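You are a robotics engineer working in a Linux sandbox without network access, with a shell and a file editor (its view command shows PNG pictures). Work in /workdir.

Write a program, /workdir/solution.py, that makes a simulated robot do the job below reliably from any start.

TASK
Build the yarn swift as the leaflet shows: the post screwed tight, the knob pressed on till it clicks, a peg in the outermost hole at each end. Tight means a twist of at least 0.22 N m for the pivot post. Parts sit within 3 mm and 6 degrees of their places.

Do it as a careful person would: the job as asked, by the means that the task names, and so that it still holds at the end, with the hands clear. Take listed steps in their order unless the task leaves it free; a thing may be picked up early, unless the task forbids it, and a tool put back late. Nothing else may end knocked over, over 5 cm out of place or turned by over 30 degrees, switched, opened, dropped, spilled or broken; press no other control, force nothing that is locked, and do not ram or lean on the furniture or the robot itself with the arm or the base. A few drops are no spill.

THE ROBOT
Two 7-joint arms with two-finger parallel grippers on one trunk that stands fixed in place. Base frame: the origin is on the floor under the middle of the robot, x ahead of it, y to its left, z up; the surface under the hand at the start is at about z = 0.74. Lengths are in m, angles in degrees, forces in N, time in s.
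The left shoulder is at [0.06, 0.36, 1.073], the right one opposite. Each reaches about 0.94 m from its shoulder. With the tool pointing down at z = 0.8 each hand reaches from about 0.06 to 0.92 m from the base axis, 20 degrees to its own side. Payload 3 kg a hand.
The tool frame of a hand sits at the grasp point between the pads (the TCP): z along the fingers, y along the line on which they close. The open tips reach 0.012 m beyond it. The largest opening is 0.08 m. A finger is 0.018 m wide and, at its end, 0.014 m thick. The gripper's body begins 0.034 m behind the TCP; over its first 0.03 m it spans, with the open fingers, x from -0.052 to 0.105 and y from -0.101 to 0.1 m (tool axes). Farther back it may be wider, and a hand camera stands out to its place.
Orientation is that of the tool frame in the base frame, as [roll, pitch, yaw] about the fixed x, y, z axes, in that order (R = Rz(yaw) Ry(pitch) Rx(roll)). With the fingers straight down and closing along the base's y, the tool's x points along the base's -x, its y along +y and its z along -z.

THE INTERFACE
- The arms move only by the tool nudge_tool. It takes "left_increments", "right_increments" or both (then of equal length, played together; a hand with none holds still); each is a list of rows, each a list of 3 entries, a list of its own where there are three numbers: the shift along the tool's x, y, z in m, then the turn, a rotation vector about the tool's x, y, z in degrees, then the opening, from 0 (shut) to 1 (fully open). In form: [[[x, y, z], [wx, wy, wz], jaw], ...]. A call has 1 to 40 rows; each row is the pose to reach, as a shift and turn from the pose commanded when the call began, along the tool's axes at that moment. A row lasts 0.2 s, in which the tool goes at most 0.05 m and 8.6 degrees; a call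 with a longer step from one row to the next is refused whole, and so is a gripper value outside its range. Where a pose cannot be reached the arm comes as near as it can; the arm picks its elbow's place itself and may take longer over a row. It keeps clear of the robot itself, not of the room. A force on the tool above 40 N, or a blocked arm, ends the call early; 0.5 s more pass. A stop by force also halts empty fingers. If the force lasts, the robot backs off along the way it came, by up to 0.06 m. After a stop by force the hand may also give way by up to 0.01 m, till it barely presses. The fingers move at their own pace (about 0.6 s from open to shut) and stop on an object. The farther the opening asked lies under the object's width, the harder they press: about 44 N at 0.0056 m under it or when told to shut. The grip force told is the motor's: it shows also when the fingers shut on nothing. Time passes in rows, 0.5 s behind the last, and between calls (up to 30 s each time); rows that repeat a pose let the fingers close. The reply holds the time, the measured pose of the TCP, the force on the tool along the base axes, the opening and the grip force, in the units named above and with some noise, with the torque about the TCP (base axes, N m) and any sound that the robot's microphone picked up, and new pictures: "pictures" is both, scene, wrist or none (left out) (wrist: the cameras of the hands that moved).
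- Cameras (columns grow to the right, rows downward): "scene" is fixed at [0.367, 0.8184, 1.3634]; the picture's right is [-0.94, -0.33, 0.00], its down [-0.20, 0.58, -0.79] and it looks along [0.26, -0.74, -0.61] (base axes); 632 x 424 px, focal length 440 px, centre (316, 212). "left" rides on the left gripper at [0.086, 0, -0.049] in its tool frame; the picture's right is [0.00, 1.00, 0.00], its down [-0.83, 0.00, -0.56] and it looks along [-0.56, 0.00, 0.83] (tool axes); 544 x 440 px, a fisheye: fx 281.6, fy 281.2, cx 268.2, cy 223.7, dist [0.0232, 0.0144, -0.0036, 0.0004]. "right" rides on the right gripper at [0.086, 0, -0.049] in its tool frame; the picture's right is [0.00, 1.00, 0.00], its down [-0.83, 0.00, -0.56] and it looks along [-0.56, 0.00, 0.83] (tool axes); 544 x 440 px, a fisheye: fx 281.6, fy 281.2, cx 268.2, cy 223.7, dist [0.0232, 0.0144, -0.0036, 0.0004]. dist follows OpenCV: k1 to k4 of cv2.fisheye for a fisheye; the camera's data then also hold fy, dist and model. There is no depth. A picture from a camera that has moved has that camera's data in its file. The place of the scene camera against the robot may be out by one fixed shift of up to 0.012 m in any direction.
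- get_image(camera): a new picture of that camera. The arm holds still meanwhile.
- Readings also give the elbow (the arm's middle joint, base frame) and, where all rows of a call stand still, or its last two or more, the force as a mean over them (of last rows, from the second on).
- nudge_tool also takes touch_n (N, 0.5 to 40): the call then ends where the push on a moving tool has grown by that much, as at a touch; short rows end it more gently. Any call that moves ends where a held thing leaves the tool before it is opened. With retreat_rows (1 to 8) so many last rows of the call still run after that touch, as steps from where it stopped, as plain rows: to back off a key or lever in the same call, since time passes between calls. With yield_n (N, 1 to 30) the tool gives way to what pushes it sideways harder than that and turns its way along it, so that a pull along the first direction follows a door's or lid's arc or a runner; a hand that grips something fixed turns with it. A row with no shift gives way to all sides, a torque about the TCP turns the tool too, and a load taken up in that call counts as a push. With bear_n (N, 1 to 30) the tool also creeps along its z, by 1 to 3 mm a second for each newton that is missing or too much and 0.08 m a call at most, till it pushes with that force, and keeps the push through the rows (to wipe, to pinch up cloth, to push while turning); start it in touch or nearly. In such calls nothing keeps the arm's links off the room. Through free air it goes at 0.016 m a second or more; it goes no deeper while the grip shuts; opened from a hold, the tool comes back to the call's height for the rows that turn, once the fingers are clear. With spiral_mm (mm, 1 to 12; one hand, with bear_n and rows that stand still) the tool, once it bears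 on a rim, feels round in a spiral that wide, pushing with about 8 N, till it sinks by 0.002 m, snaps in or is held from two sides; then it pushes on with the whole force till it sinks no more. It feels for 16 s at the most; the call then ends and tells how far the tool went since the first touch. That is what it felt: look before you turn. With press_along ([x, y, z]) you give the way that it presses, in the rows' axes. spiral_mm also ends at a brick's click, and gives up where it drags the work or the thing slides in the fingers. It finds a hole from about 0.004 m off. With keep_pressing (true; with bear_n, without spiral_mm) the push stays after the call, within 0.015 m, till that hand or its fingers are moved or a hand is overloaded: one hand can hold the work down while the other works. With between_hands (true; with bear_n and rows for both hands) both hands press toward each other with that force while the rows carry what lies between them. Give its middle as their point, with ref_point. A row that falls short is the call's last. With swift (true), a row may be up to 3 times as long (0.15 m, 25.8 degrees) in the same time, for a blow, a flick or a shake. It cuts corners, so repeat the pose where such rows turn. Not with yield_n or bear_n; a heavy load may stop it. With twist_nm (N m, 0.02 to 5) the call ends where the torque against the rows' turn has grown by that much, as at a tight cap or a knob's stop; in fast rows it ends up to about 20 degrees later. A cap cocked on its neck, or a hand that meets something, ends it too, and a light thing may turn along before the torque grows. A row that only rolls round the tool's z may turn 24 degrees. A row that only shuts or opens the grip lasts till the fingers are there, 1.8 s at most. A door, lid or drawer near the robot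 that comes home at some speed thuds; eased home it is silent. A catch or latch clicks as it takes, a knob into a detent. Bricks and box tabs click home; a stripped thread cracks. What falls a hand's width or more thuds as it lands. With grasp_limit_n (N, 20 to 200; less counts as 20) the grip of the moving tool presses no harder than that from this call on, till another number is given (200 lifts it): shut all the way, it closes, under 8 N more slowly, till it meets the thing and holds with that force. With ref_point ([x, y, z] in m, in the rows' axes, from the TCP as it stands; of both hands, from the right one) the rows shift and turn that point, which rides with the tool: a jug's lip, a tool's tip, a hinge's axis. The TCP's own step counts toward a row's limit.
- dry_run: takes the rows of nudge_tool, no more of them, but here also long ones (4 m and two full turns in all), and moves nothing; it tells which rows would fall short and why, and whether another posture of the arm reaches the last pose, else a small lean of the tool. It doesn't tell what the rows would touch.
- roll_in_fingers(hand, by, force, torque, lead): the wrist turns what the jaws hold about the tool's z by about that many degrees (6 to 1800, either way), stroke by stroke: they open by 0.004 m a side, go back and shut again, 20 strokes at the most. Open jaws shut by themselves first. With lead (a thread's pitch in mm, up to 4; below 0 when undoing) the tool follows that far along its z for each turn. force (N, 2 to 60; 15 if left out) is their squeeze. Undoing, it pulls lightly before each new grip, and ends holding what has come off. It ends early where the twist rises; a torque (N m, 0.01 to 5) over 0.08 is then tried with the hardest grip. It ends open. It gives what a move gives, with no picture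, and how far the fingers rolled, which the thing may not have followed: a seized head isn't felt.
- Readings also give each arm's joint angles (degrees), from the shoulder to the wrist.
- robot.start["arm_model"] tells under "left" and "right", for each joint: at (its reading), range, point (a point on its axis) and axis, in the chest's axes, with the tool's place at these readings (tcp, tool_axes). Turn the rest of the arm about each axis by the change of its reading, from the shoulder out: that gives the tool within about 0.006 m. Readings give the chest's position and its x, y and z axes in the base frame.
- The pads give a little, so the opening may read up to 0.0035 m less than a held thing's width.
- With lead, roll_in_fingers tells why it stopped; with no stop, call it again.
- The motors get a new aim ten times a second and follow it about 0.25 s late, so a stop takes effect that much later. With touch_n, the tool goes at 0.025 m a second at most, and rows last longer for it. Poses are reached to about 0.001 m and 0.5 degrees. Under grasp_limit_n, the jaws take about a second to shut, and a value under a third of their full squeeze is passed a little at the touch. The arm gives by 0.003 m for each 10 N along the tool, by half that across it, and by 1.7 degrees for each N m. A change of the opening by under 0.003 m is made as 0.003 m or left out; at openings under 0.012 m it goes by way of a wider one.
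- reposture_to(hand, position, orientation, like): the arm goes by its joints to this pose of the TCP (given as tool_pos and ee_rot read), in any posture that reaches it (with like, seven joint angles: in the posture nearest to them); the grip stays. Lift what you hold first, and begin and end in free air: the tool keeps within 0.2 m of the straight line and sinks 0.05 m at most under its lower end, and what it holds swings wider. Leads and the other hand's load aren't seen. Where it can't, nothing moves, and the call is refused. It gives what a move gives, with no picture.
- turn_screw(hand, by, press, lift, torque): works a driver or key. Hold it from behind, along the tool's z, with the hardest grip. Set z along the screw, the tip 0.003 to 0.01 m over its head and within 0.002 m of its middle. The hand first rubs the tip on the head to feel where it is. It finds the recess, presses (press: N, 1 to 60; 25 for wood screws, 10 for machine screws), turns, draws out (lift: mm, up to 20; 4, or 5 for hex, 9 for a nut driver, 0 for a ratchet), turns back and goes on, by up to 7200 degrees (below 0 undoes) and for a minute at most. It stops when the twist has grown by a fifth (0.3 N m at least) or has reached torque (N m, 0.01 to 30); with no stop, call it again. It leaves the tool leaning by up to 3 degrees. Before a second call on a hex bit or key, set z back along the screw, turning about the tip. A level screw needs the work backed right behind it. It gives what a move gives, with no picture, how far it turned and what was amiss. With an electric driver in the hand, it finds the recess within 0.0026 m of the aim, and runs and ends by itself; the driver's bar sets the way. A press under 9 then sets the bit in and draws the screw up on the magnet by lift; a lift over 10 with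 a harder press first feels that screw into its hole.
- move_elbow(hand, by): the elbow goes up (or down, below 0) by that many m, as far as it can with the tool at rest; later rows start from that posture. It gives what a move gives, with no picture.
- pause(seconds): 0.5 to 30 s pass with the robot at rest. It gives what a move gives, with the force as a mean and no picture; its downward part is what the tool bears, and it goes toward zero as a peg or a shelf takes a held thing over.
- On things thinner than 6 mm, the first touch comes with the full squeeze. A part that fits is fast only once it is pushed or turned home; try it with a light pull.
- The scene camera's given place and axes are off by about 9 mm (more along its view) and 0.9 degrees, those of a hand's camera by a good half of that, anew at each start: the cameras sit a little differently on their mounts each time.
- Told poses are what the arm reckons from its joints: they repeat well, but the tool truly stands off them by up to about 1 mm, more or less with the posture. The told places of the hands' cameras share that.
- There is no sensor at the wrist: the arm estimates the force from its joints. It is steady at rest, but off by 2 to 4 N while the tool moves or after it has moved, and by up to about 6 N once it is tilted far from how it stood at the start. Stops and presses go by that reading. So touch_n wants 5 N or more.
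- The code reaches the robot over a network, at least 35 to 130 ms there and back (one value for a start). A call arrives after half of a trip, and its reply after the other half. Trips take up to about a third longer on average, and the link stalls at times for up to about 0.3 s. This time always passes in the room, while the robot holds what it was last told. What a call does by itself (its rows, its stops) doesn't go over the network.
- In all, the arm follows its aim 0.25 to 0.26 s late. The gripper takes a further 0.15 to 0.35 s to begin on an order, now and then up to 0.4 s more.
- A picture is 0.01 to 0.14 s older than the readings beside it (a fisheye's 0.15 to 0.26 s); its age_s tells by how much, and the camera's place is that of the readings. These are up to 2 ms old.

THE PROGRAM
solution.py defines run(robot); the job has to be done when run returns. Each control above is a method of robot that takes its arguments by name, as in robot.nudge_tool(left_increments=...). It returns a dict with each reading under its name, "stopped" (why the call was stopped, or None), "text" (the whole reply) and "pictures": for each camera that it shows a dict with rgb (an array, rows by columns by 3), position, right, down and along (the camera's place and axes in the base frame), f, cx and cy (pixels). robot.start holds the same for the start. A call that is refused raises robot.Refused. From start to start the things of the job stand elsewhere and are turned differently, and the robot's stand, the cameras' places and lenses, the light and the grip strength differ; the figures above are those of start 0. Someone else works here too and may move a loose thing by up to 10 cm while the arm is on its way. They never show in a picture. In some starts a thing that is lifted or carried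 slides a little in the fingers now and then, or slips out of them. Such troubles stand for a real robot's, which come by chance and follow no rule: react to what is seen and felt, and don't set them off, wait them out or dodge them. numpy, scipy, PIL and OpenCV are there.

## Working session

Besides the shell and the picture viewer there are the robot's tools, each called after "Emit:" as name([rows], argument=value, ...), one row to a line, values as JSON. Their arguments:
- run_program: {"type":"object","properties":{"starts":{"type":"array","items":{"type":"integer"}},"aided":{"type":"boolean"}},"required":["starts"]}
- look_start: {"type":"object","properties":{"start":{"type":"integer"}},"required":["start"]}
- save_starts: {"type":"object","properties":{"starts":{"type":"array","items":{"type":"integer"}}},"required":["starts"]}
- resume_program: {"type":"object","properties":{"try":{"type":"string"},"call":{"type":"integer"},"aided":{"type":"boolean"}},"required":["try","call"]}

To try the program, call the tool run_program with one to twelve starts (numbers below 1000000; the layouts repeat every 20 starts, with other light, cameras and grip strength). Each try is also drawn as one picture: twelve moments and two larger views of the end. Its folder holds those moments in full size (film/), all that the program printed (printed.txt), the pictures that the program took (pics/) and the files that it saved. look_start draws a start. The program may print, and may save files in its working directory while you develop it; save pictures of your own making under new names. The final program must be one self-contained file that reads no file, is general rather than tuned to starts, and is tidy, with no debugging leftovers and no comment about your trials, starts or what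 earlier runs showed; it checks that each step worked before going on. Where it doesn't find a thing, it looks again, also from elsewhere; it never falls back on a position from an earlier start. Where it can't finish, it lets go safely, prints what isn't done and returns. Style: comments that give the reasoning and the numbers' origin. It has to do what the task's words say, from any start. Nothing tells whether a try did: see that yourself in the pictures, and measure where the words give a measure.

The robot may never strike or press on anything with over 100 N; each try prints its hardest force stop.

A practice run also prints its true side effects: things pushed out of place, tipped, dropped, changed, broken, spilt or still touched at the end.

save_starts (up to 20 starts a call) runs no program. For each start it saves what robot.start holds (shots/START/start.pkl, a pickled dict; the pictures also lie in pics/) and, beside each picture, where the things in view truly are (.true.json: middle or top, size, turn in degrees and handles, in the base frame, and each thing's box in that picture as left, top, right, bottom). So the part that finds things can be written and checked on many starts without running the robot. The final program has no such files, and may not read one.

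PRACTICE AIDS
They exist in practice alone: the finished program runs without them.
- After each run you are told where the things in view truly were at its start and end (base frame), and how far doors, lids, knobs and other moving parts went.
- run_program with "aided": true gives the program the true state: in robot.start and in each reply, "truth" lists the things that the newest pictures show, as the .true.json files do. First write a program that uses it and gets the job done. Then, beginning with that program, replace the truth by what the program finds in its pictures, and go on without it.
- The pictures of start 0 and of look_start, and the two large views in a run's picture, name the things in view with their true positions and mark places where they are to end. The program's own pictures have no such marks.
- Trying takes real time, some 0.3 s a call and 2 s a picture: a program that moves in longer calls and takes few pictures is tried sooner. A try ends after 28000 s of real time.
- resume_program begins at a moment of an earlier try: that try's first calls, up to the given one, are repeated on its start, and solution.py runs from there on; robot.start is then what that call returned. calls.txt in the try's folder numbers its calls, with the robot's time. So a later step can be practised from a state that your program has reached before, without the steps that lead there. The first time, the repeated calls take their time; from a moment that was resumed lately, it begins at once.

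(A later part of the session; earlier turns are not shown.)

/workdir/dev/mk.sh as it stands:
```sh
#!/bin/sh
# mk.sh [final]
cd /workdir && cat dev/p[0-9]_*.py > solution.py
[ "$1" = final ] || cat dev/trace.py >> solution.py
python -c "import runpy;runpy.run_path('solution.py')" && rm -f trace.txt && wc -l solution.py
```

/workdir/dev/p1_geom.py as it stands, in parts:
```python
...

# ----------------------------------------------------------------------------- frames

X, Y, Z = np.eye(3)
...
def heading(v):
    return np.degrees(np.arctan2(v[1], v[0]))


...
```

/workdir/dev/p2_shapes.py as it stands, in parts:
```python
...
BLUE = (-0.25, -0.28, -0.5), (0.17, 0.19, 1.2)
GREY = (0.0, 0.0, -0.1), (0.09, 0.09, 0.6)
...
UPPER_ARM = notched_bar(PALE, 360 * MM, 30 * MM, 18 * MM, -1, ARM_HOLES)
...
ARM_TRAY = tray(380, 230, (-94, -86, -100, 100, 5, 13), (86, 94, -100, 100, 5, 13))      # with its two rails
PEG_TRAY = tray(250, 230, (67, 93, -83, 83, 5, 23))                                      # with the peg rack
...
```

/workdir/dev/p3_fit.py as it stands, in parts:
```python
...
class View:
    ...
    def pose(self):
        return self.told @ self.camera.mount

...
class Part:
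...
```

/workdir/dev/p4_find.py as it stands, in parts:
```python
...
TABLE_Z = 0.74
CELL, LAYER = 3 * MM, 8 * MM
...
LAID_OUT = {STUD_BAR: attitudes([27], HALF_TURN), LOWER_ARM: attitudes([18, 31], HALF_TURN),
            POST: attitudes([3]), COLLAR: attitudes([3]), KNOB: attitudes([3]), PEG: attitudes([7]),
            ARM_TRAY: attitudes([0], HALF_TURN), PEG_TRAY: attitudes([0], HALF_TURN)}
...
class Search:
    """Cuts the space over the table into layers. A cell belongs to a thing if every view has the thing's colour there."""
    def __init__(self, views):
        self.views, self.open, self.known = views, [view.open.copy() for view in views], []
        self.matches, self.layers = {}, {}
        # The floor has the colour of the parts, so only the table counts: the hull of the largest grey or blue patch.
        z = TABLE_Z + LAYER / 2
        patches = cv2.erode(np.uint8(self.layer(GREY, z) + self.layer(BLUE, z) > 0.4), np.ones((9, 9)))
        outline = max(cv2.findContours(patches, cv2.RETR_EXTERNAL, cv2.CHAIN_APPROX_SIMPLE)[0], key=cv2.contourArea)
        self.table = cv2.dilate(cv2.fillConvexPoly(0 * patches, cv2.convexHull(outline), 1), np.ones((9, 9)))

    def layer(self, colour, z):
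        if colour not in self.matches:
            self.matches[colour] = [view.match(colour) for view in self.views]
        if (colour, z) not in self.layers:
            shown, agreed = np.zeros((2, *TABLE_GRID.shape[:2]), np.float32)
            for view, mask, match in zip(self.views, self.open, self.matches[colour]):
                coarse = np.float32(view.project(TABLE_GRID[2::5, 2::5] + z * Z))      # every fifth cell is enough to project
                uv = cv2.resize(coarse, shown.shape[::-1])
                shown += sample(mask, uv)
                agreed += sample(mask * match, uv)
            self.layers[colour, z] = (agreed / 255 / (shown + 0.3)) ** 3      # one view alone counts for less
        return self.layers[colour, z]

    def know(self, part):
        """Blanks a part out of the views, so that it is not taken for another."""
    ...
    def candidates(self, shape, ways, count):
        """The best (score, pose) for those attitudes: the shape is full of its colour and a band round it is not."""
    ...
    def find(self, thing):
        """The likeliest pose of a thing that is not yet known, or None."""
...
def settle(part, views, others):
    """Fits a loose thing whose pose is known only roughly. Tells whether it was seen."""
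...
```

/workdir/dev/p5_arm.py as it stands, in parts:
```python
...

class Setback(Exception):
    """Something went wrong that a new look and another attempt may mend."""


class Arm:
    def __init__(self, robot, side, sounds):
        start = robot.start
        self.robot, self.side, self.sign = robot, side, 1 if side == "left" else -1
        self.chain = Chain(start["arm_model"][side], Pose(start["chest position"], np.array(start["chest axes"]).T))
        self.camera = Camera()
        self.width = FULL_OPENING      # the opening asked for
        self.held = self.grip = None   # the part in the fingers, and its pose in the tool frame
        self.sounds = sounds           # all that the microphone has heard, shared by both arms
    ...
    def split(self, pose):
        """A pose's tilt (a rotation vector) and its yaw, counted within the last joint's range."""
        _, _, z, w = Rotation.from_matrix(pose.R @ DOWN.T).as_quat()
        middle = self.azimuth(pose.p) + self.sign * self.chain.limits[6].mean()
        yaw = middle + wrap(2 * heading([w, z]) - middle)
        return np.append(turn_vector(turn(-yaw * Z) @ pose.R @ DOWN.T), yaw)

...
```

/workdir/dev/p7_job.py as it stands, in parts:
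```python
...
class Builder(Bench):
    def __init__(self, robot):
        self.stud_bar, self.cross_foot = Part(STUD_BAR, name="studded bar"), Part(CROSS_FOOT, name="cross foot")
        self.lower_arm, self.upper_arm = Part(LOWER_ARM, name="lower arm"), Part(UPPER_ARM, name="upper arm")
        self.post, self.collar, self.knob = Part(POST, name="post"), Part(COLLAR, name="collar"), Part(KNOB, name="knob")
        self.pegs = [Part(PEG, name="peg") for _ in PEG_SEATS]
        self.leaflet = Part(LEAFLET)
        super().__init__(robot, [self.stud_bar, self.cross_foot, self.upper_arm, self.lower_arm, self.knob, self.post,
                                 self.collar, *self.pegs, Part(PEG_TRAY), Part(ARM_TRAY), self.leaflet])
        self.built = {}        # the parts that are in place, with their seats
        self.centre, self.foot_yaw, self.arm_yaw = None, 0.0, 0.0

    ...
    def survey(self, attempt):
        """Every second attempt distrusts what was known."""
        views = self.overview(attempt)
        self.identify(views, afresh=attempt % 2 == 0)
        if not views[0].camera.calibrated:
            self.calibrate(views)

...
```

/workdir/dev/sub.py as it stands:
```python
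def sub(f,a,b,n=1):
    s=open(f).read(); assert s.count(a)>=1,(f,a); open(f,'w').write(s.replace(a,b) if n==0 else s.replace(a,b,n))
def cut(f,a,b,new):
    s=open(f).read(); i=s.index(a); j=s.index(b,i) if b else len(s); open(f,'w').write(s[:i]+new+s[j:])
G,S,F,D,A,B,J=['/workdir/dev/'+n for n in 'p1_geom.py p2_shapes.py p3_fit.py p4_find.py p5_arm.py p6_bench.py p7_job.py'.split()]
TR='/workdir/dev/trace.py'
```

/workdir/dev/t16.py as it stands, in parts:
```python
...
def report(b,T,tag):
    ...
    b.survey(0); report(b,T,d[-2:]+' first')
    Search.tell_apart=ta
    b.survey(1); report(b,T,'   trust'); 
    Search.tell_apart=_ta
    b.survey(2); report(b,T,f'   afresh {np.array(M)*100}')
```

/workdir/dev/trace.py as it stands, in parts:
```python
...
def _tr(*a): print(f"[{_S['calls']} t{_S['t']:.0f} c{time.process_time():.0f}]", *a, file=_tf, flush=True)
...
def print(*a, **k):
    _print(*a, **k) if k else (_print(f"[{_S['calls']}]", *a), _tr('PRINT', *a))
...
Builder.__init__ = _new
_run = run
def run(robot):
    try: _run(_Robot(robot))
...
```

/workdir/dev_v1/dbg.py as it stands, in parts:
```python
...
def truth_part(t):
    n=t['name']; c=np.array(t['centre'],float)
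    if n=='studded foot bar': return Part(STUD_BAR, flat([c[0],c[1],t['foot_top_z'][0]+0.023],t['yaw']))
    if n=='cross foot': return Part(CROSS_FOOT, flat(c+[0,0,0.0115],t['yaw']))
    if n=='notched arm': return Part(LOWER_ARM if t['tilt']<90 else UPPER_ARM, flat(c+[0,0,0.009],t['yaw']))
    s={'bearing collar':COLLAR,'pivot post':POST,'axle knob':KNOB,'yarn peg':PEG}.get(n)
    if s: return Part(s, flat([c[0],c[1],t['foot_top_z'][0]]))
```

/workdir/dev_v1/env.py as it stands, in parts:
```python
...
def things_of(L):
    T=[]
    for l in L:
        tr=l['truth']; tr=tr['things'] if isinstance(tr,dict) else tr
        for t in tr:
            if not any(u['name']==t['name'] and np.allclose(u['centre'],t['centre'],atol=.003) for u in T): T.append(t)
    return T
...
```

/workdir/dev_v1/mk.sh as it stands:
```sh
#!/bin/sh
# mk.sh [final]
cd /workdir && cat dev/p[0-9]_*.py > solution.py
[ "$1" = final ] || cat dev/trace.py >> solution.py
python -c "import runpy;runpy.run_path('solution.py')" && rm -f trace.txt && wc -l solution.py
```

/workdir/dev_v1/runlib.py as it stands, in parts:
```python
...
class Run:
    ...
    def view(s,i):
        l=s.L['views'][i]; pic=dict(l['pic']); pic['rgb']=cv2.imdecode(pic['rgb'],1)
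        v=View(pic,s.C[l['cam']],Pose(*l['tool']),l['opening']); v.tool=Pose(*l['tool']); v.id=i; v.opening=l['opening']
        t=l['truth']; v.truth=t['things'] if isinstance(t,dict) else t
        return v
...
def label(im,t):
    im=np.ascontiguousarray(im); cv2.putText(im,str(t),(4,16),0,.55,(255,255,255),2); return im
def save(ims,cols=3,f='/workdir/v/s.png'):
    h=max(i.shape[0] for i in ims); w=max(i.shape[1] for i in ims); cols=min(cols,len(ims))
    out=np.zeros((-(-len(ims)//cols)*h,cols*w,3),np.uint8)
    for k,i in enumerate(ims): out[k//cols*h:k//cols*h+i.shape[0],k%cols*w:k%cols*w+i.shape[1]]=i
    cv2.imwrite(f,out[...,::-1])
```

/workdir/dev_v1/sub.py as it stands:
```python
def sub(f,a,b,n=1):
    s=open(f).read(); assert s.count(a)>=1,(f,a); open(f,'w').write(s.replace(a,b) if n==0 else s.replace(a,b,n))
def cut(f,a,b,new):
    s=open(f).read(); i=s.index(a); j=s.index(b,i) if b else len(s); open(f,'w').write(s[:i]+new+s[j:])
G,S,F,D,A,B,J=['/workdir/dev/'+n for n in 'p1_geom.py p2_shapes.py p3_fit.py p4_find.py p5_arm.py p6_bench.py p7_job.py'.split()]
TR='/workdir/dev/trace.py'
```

View /workdir/v/s.png

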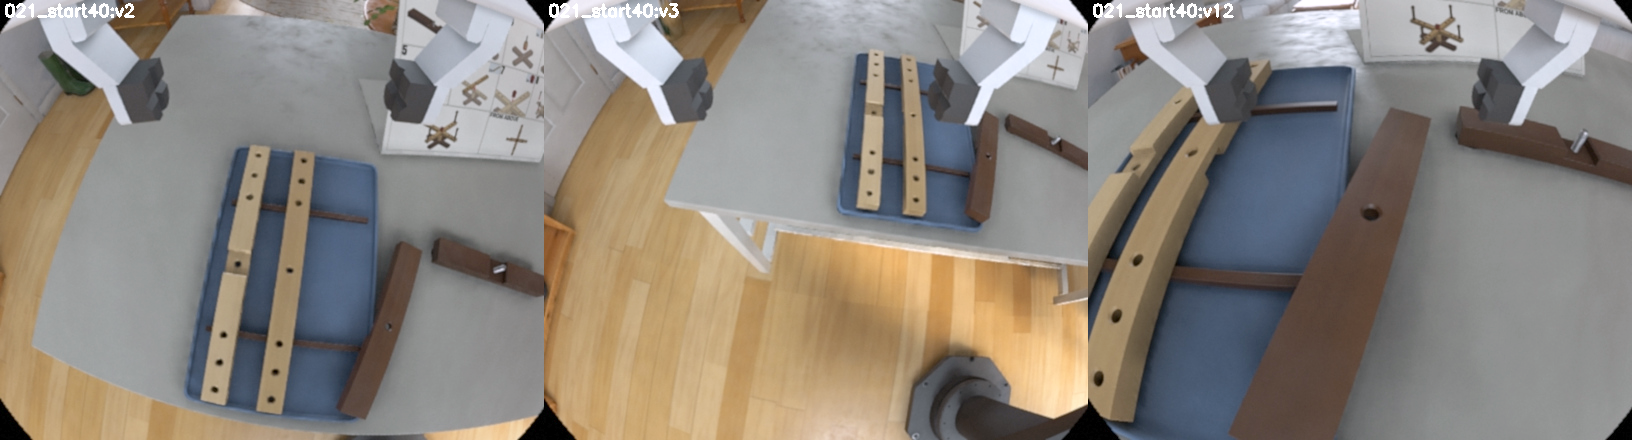

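```bash
cd /workdir && cat > dev/t18.py <<'E'
exec(open('/workdir/dev/runlib.py').read())
ims=[]
for a in sys.argv[1:]:
    d,n=a.split(':'); r=Run(d); V=[r.view(i) for i in range(*map(int,n.split('-')))]; s=Search(V); z=TABLE_Z+LAYER/2
    im=np.dstack([s.layer(GREY,z)*255,s.table*70,s.layer(BLUE,z)*255]).clip(0,255).astype(np.uint8)[::-1,::-1]
    ims.append(label(im,a))
save(ims)
E
python dev/t18.py 021_start40:20 021_start40:8 021_start41:8 021_start59:8 021_start50:20 021_start58:8
```

```text
(no output)
```

View /workdir/v/s.png

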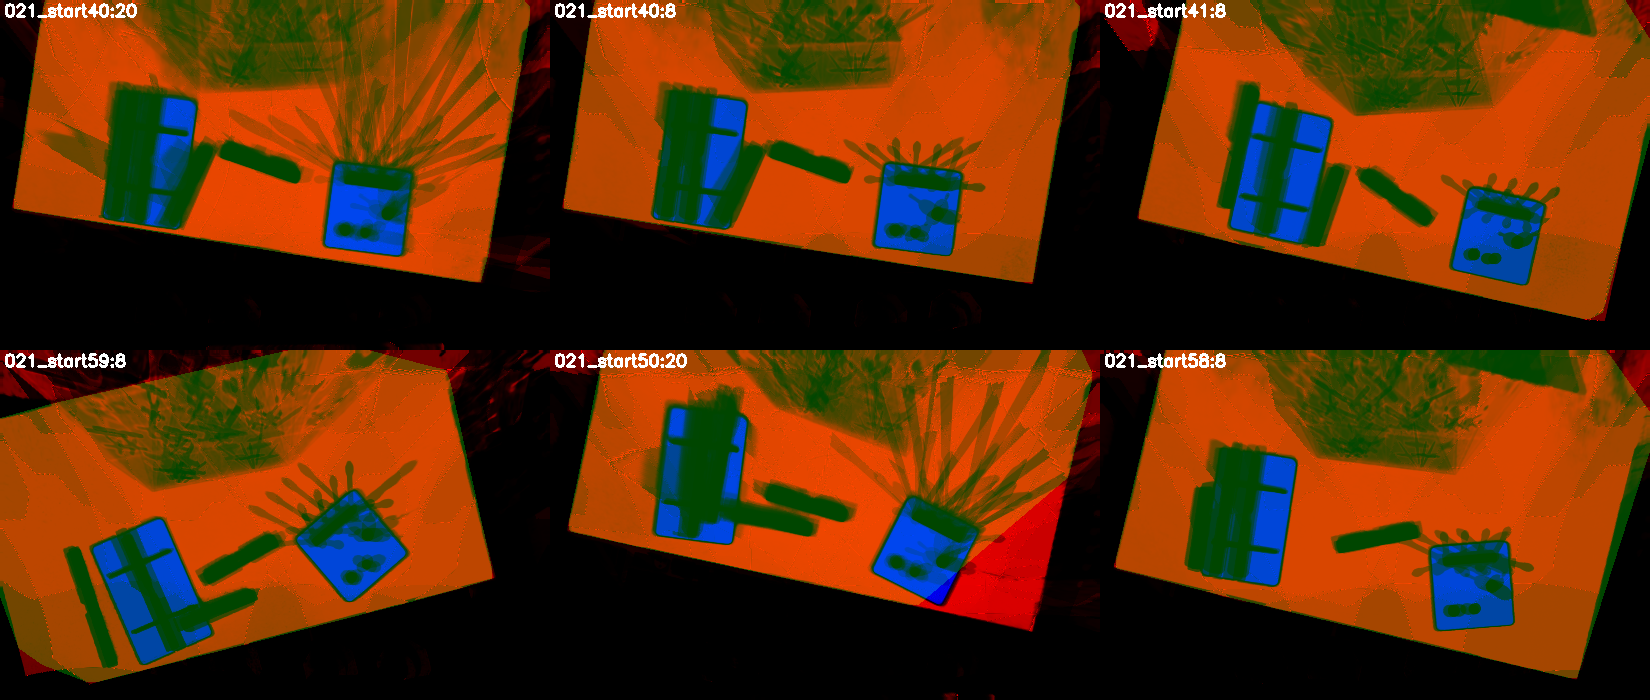

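```bash
cd /workdir && python - <<'E'
exec(open('dev/sub.py').read())
cut(D,"        # The floor has the colour","    def layer",'''        # The floor has the colour of the parts, so only the table counts: the hull of the large grey or blue patches.
        z = TABLE_Z + LAYER / 2
        patches = cv2.erode(np.uint8(self.layer(GREY, z) + self.layer(BLUE, z) > 0.5), np.ones((9, 9)))
        outlines = [outline for outline in cv2.findContours(patches, cv2.RETR_EXTERNAL, cv2.CHAIN_APPROX_SIMPLE)[0]
                    if cv2.contourArea(outline) > (0.07 / CELL) ** 2]
        if not outlines:
            raise Setback("the table does not show")
        self.table = cv2.dilate(cv2.fillConvexPoly(0 * patches, cv2.convexHull(np.concatenate(outlines)), 1), np.ones((9, 9)))

''')
cut(A,"class Setback","class Arm","")
sub(G,'''
# ----------------------------------------------------------------------------- frames''','''

class Setback(Exception):
    """Something went wrong that a new look and another attempt may mend."""


# ----------------------------------------------------------------------------- frames''')
E
python - <<'E'
exec(open('/workdir/dev/runlib.py').read())
r=Run('021_start41'); V=[r.view(i) for i in range(8)]; s=Search(V)
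print([(t['centre'],t['yaw'],t['tilt']) for t in things_of(r.L['views'][:8]) if t['name']=='notched arm'])
for k in range(2):
  for sc,p in s.candidates(UPPER_ARM,LAID_OUT[UPPER_ARM],3):
    t=Part(UPPER_ARM,p); settle(t,V,s.known); print(round(sc,2),p.p*1000,heading(p.R[:,0]),t.pose.p*1000,round(t.support,2),round(t.detail,2))
  t=Part(UPPER_ARM); t.pose=s.find(t); s.know(t)
E
python dev/t18.py 021_start40:20 021_start41:8 021_start59:8 021_start50:20 021_start58:8 021_start51:8
```

```text
[([0.754, 0.429, 0.749], -13.0, 0), ([0.678, 0.31, 0.762], -13.0, 180)]
0.66 [675. 310. 771.] -12.0 [677.3 308.7 771.9] 0.99 0.95
0.39 [756. 430. 758.] -12.0 [753.9 427.5 758.7] 0.81 0.54
0.31 [864. 268. 771.] -12.0 [859.4 267.5 772.3] 0.5 0.23
0.39 [756. 430. 758.] -12.0 [753.9 427.5 758.7] 0.81 0.54
0.19 [570. 469. 758.] -12.0 [570. 469. 758.] 0.0 0.0
0.17 [942. 391. 758.] -12.0 [935.8 386.5 756.9] 0.52 0.35
```

View /workdir/v/s.png

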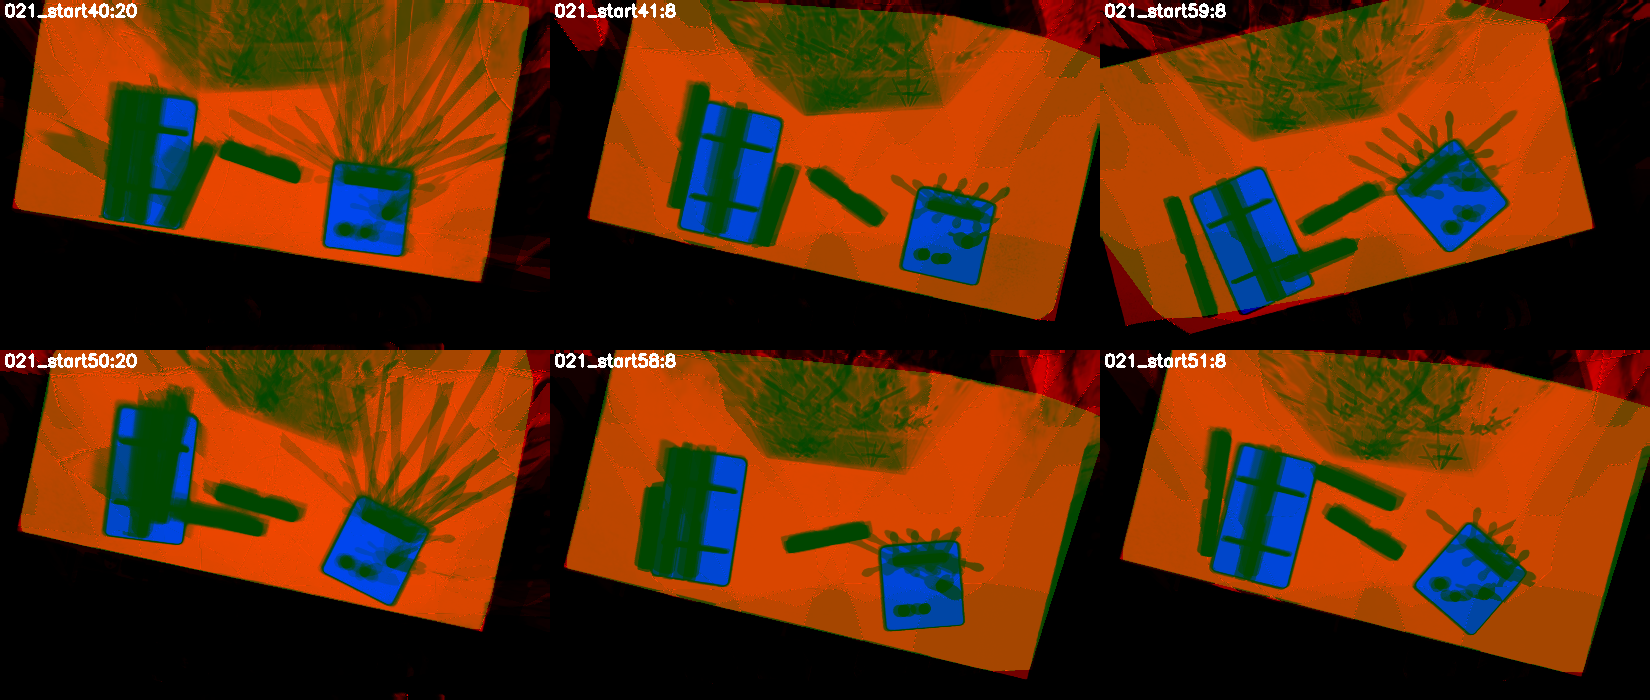

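```bash
cd /workdir && python - <<'E'
exec(open('dev/sub.py').read())
sub(D,"self.layer(BLUE, z) > 0.5)","self.layer(BLUE, z) > 0.4)")
sub('dev/t16.py',"    Search.tell_apart=ta\n    b.survey(1); report(b,T,'   trust'); \n","")
sub('dev/t18.py',"ims.append(label(im,a))\nsave(ims)","ims.append(label(cv2.resize(im,None,fx=.5,fy=.5),a[-5:]))\nsave(ims,6)")
E
(OMP_NUM_THREADS=1 python dev/t16.py runs/021_start4[0-8] > /tmp/a.txt 2>&1 & OMP_NUM_THREADS=1 python dev/t16.py runs/021_start49 runs/021_start5* > /tmp/b.txt 2>&1; wait); cat /tmp/a.txt /tmp/b.txt | grep -v "\[\]$"; python dev/t18.py $(for d in runs/021_*; do echo $d:8 $d:20; done)
```

```text
48 first worst 5.6 cpu 59 ['PEG [-0.5 -0.4 -5.5] tilt 1']
   afresh [] worst 4.2 cpu 74 ['PEG [-0.4 -3.2 -2.7] tilt 3']
   afresh [] worst 3.8 cpu 74 ['PEG [-3.3  0.4 -1. ] tilt 4', 'PEG [-3.3  0.8 -1.6] tilt 4']
```

View /workdir/v/s.png

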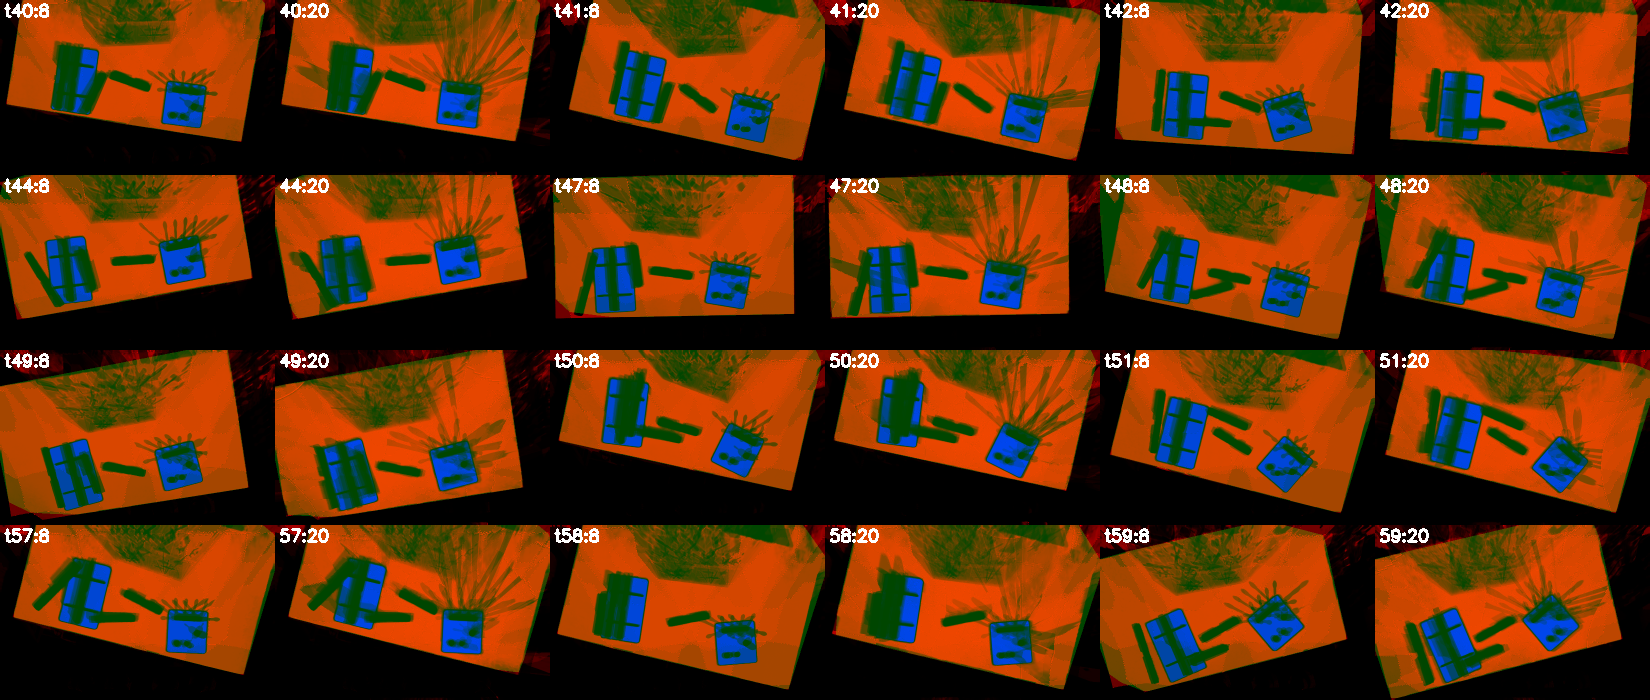

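```bash
cd /workdir && python - <<'E'
exec(open('dev/sub.py').read())
sub(J,"self.collar, *self.pegs, Part(PEG_TRAY), Part(ARM_TRAY)","self.collar, Part(PEG_TRAY), *self.pegs, Part(ARM_TRAY)")
sub(TR,"_run = run\n","import os; _tr(os.getcwd())\n_run = run\n")
E
python dev/t16.py runs/021_start48 && dev/mk.sh
```

```text
Traceback (most recent call last):
  File "/workdir/dev/t16.py", line 29, in <module>
    b.survey(0); report(b,T,d[-2:]+' first')
                 ~~~~~~^^^^^^^^^^^^^^^^^^^^^
  File "/workdir/dev/t16.py", line 8, in report
    n=[k for k in NM if globals()[k] is p.shape][0]
      ~~~~~~~~~~~~~~~~~~~~~~~~~~~~~~~~~~~~~~~~~~^^^
IndexError: list index out of range
```

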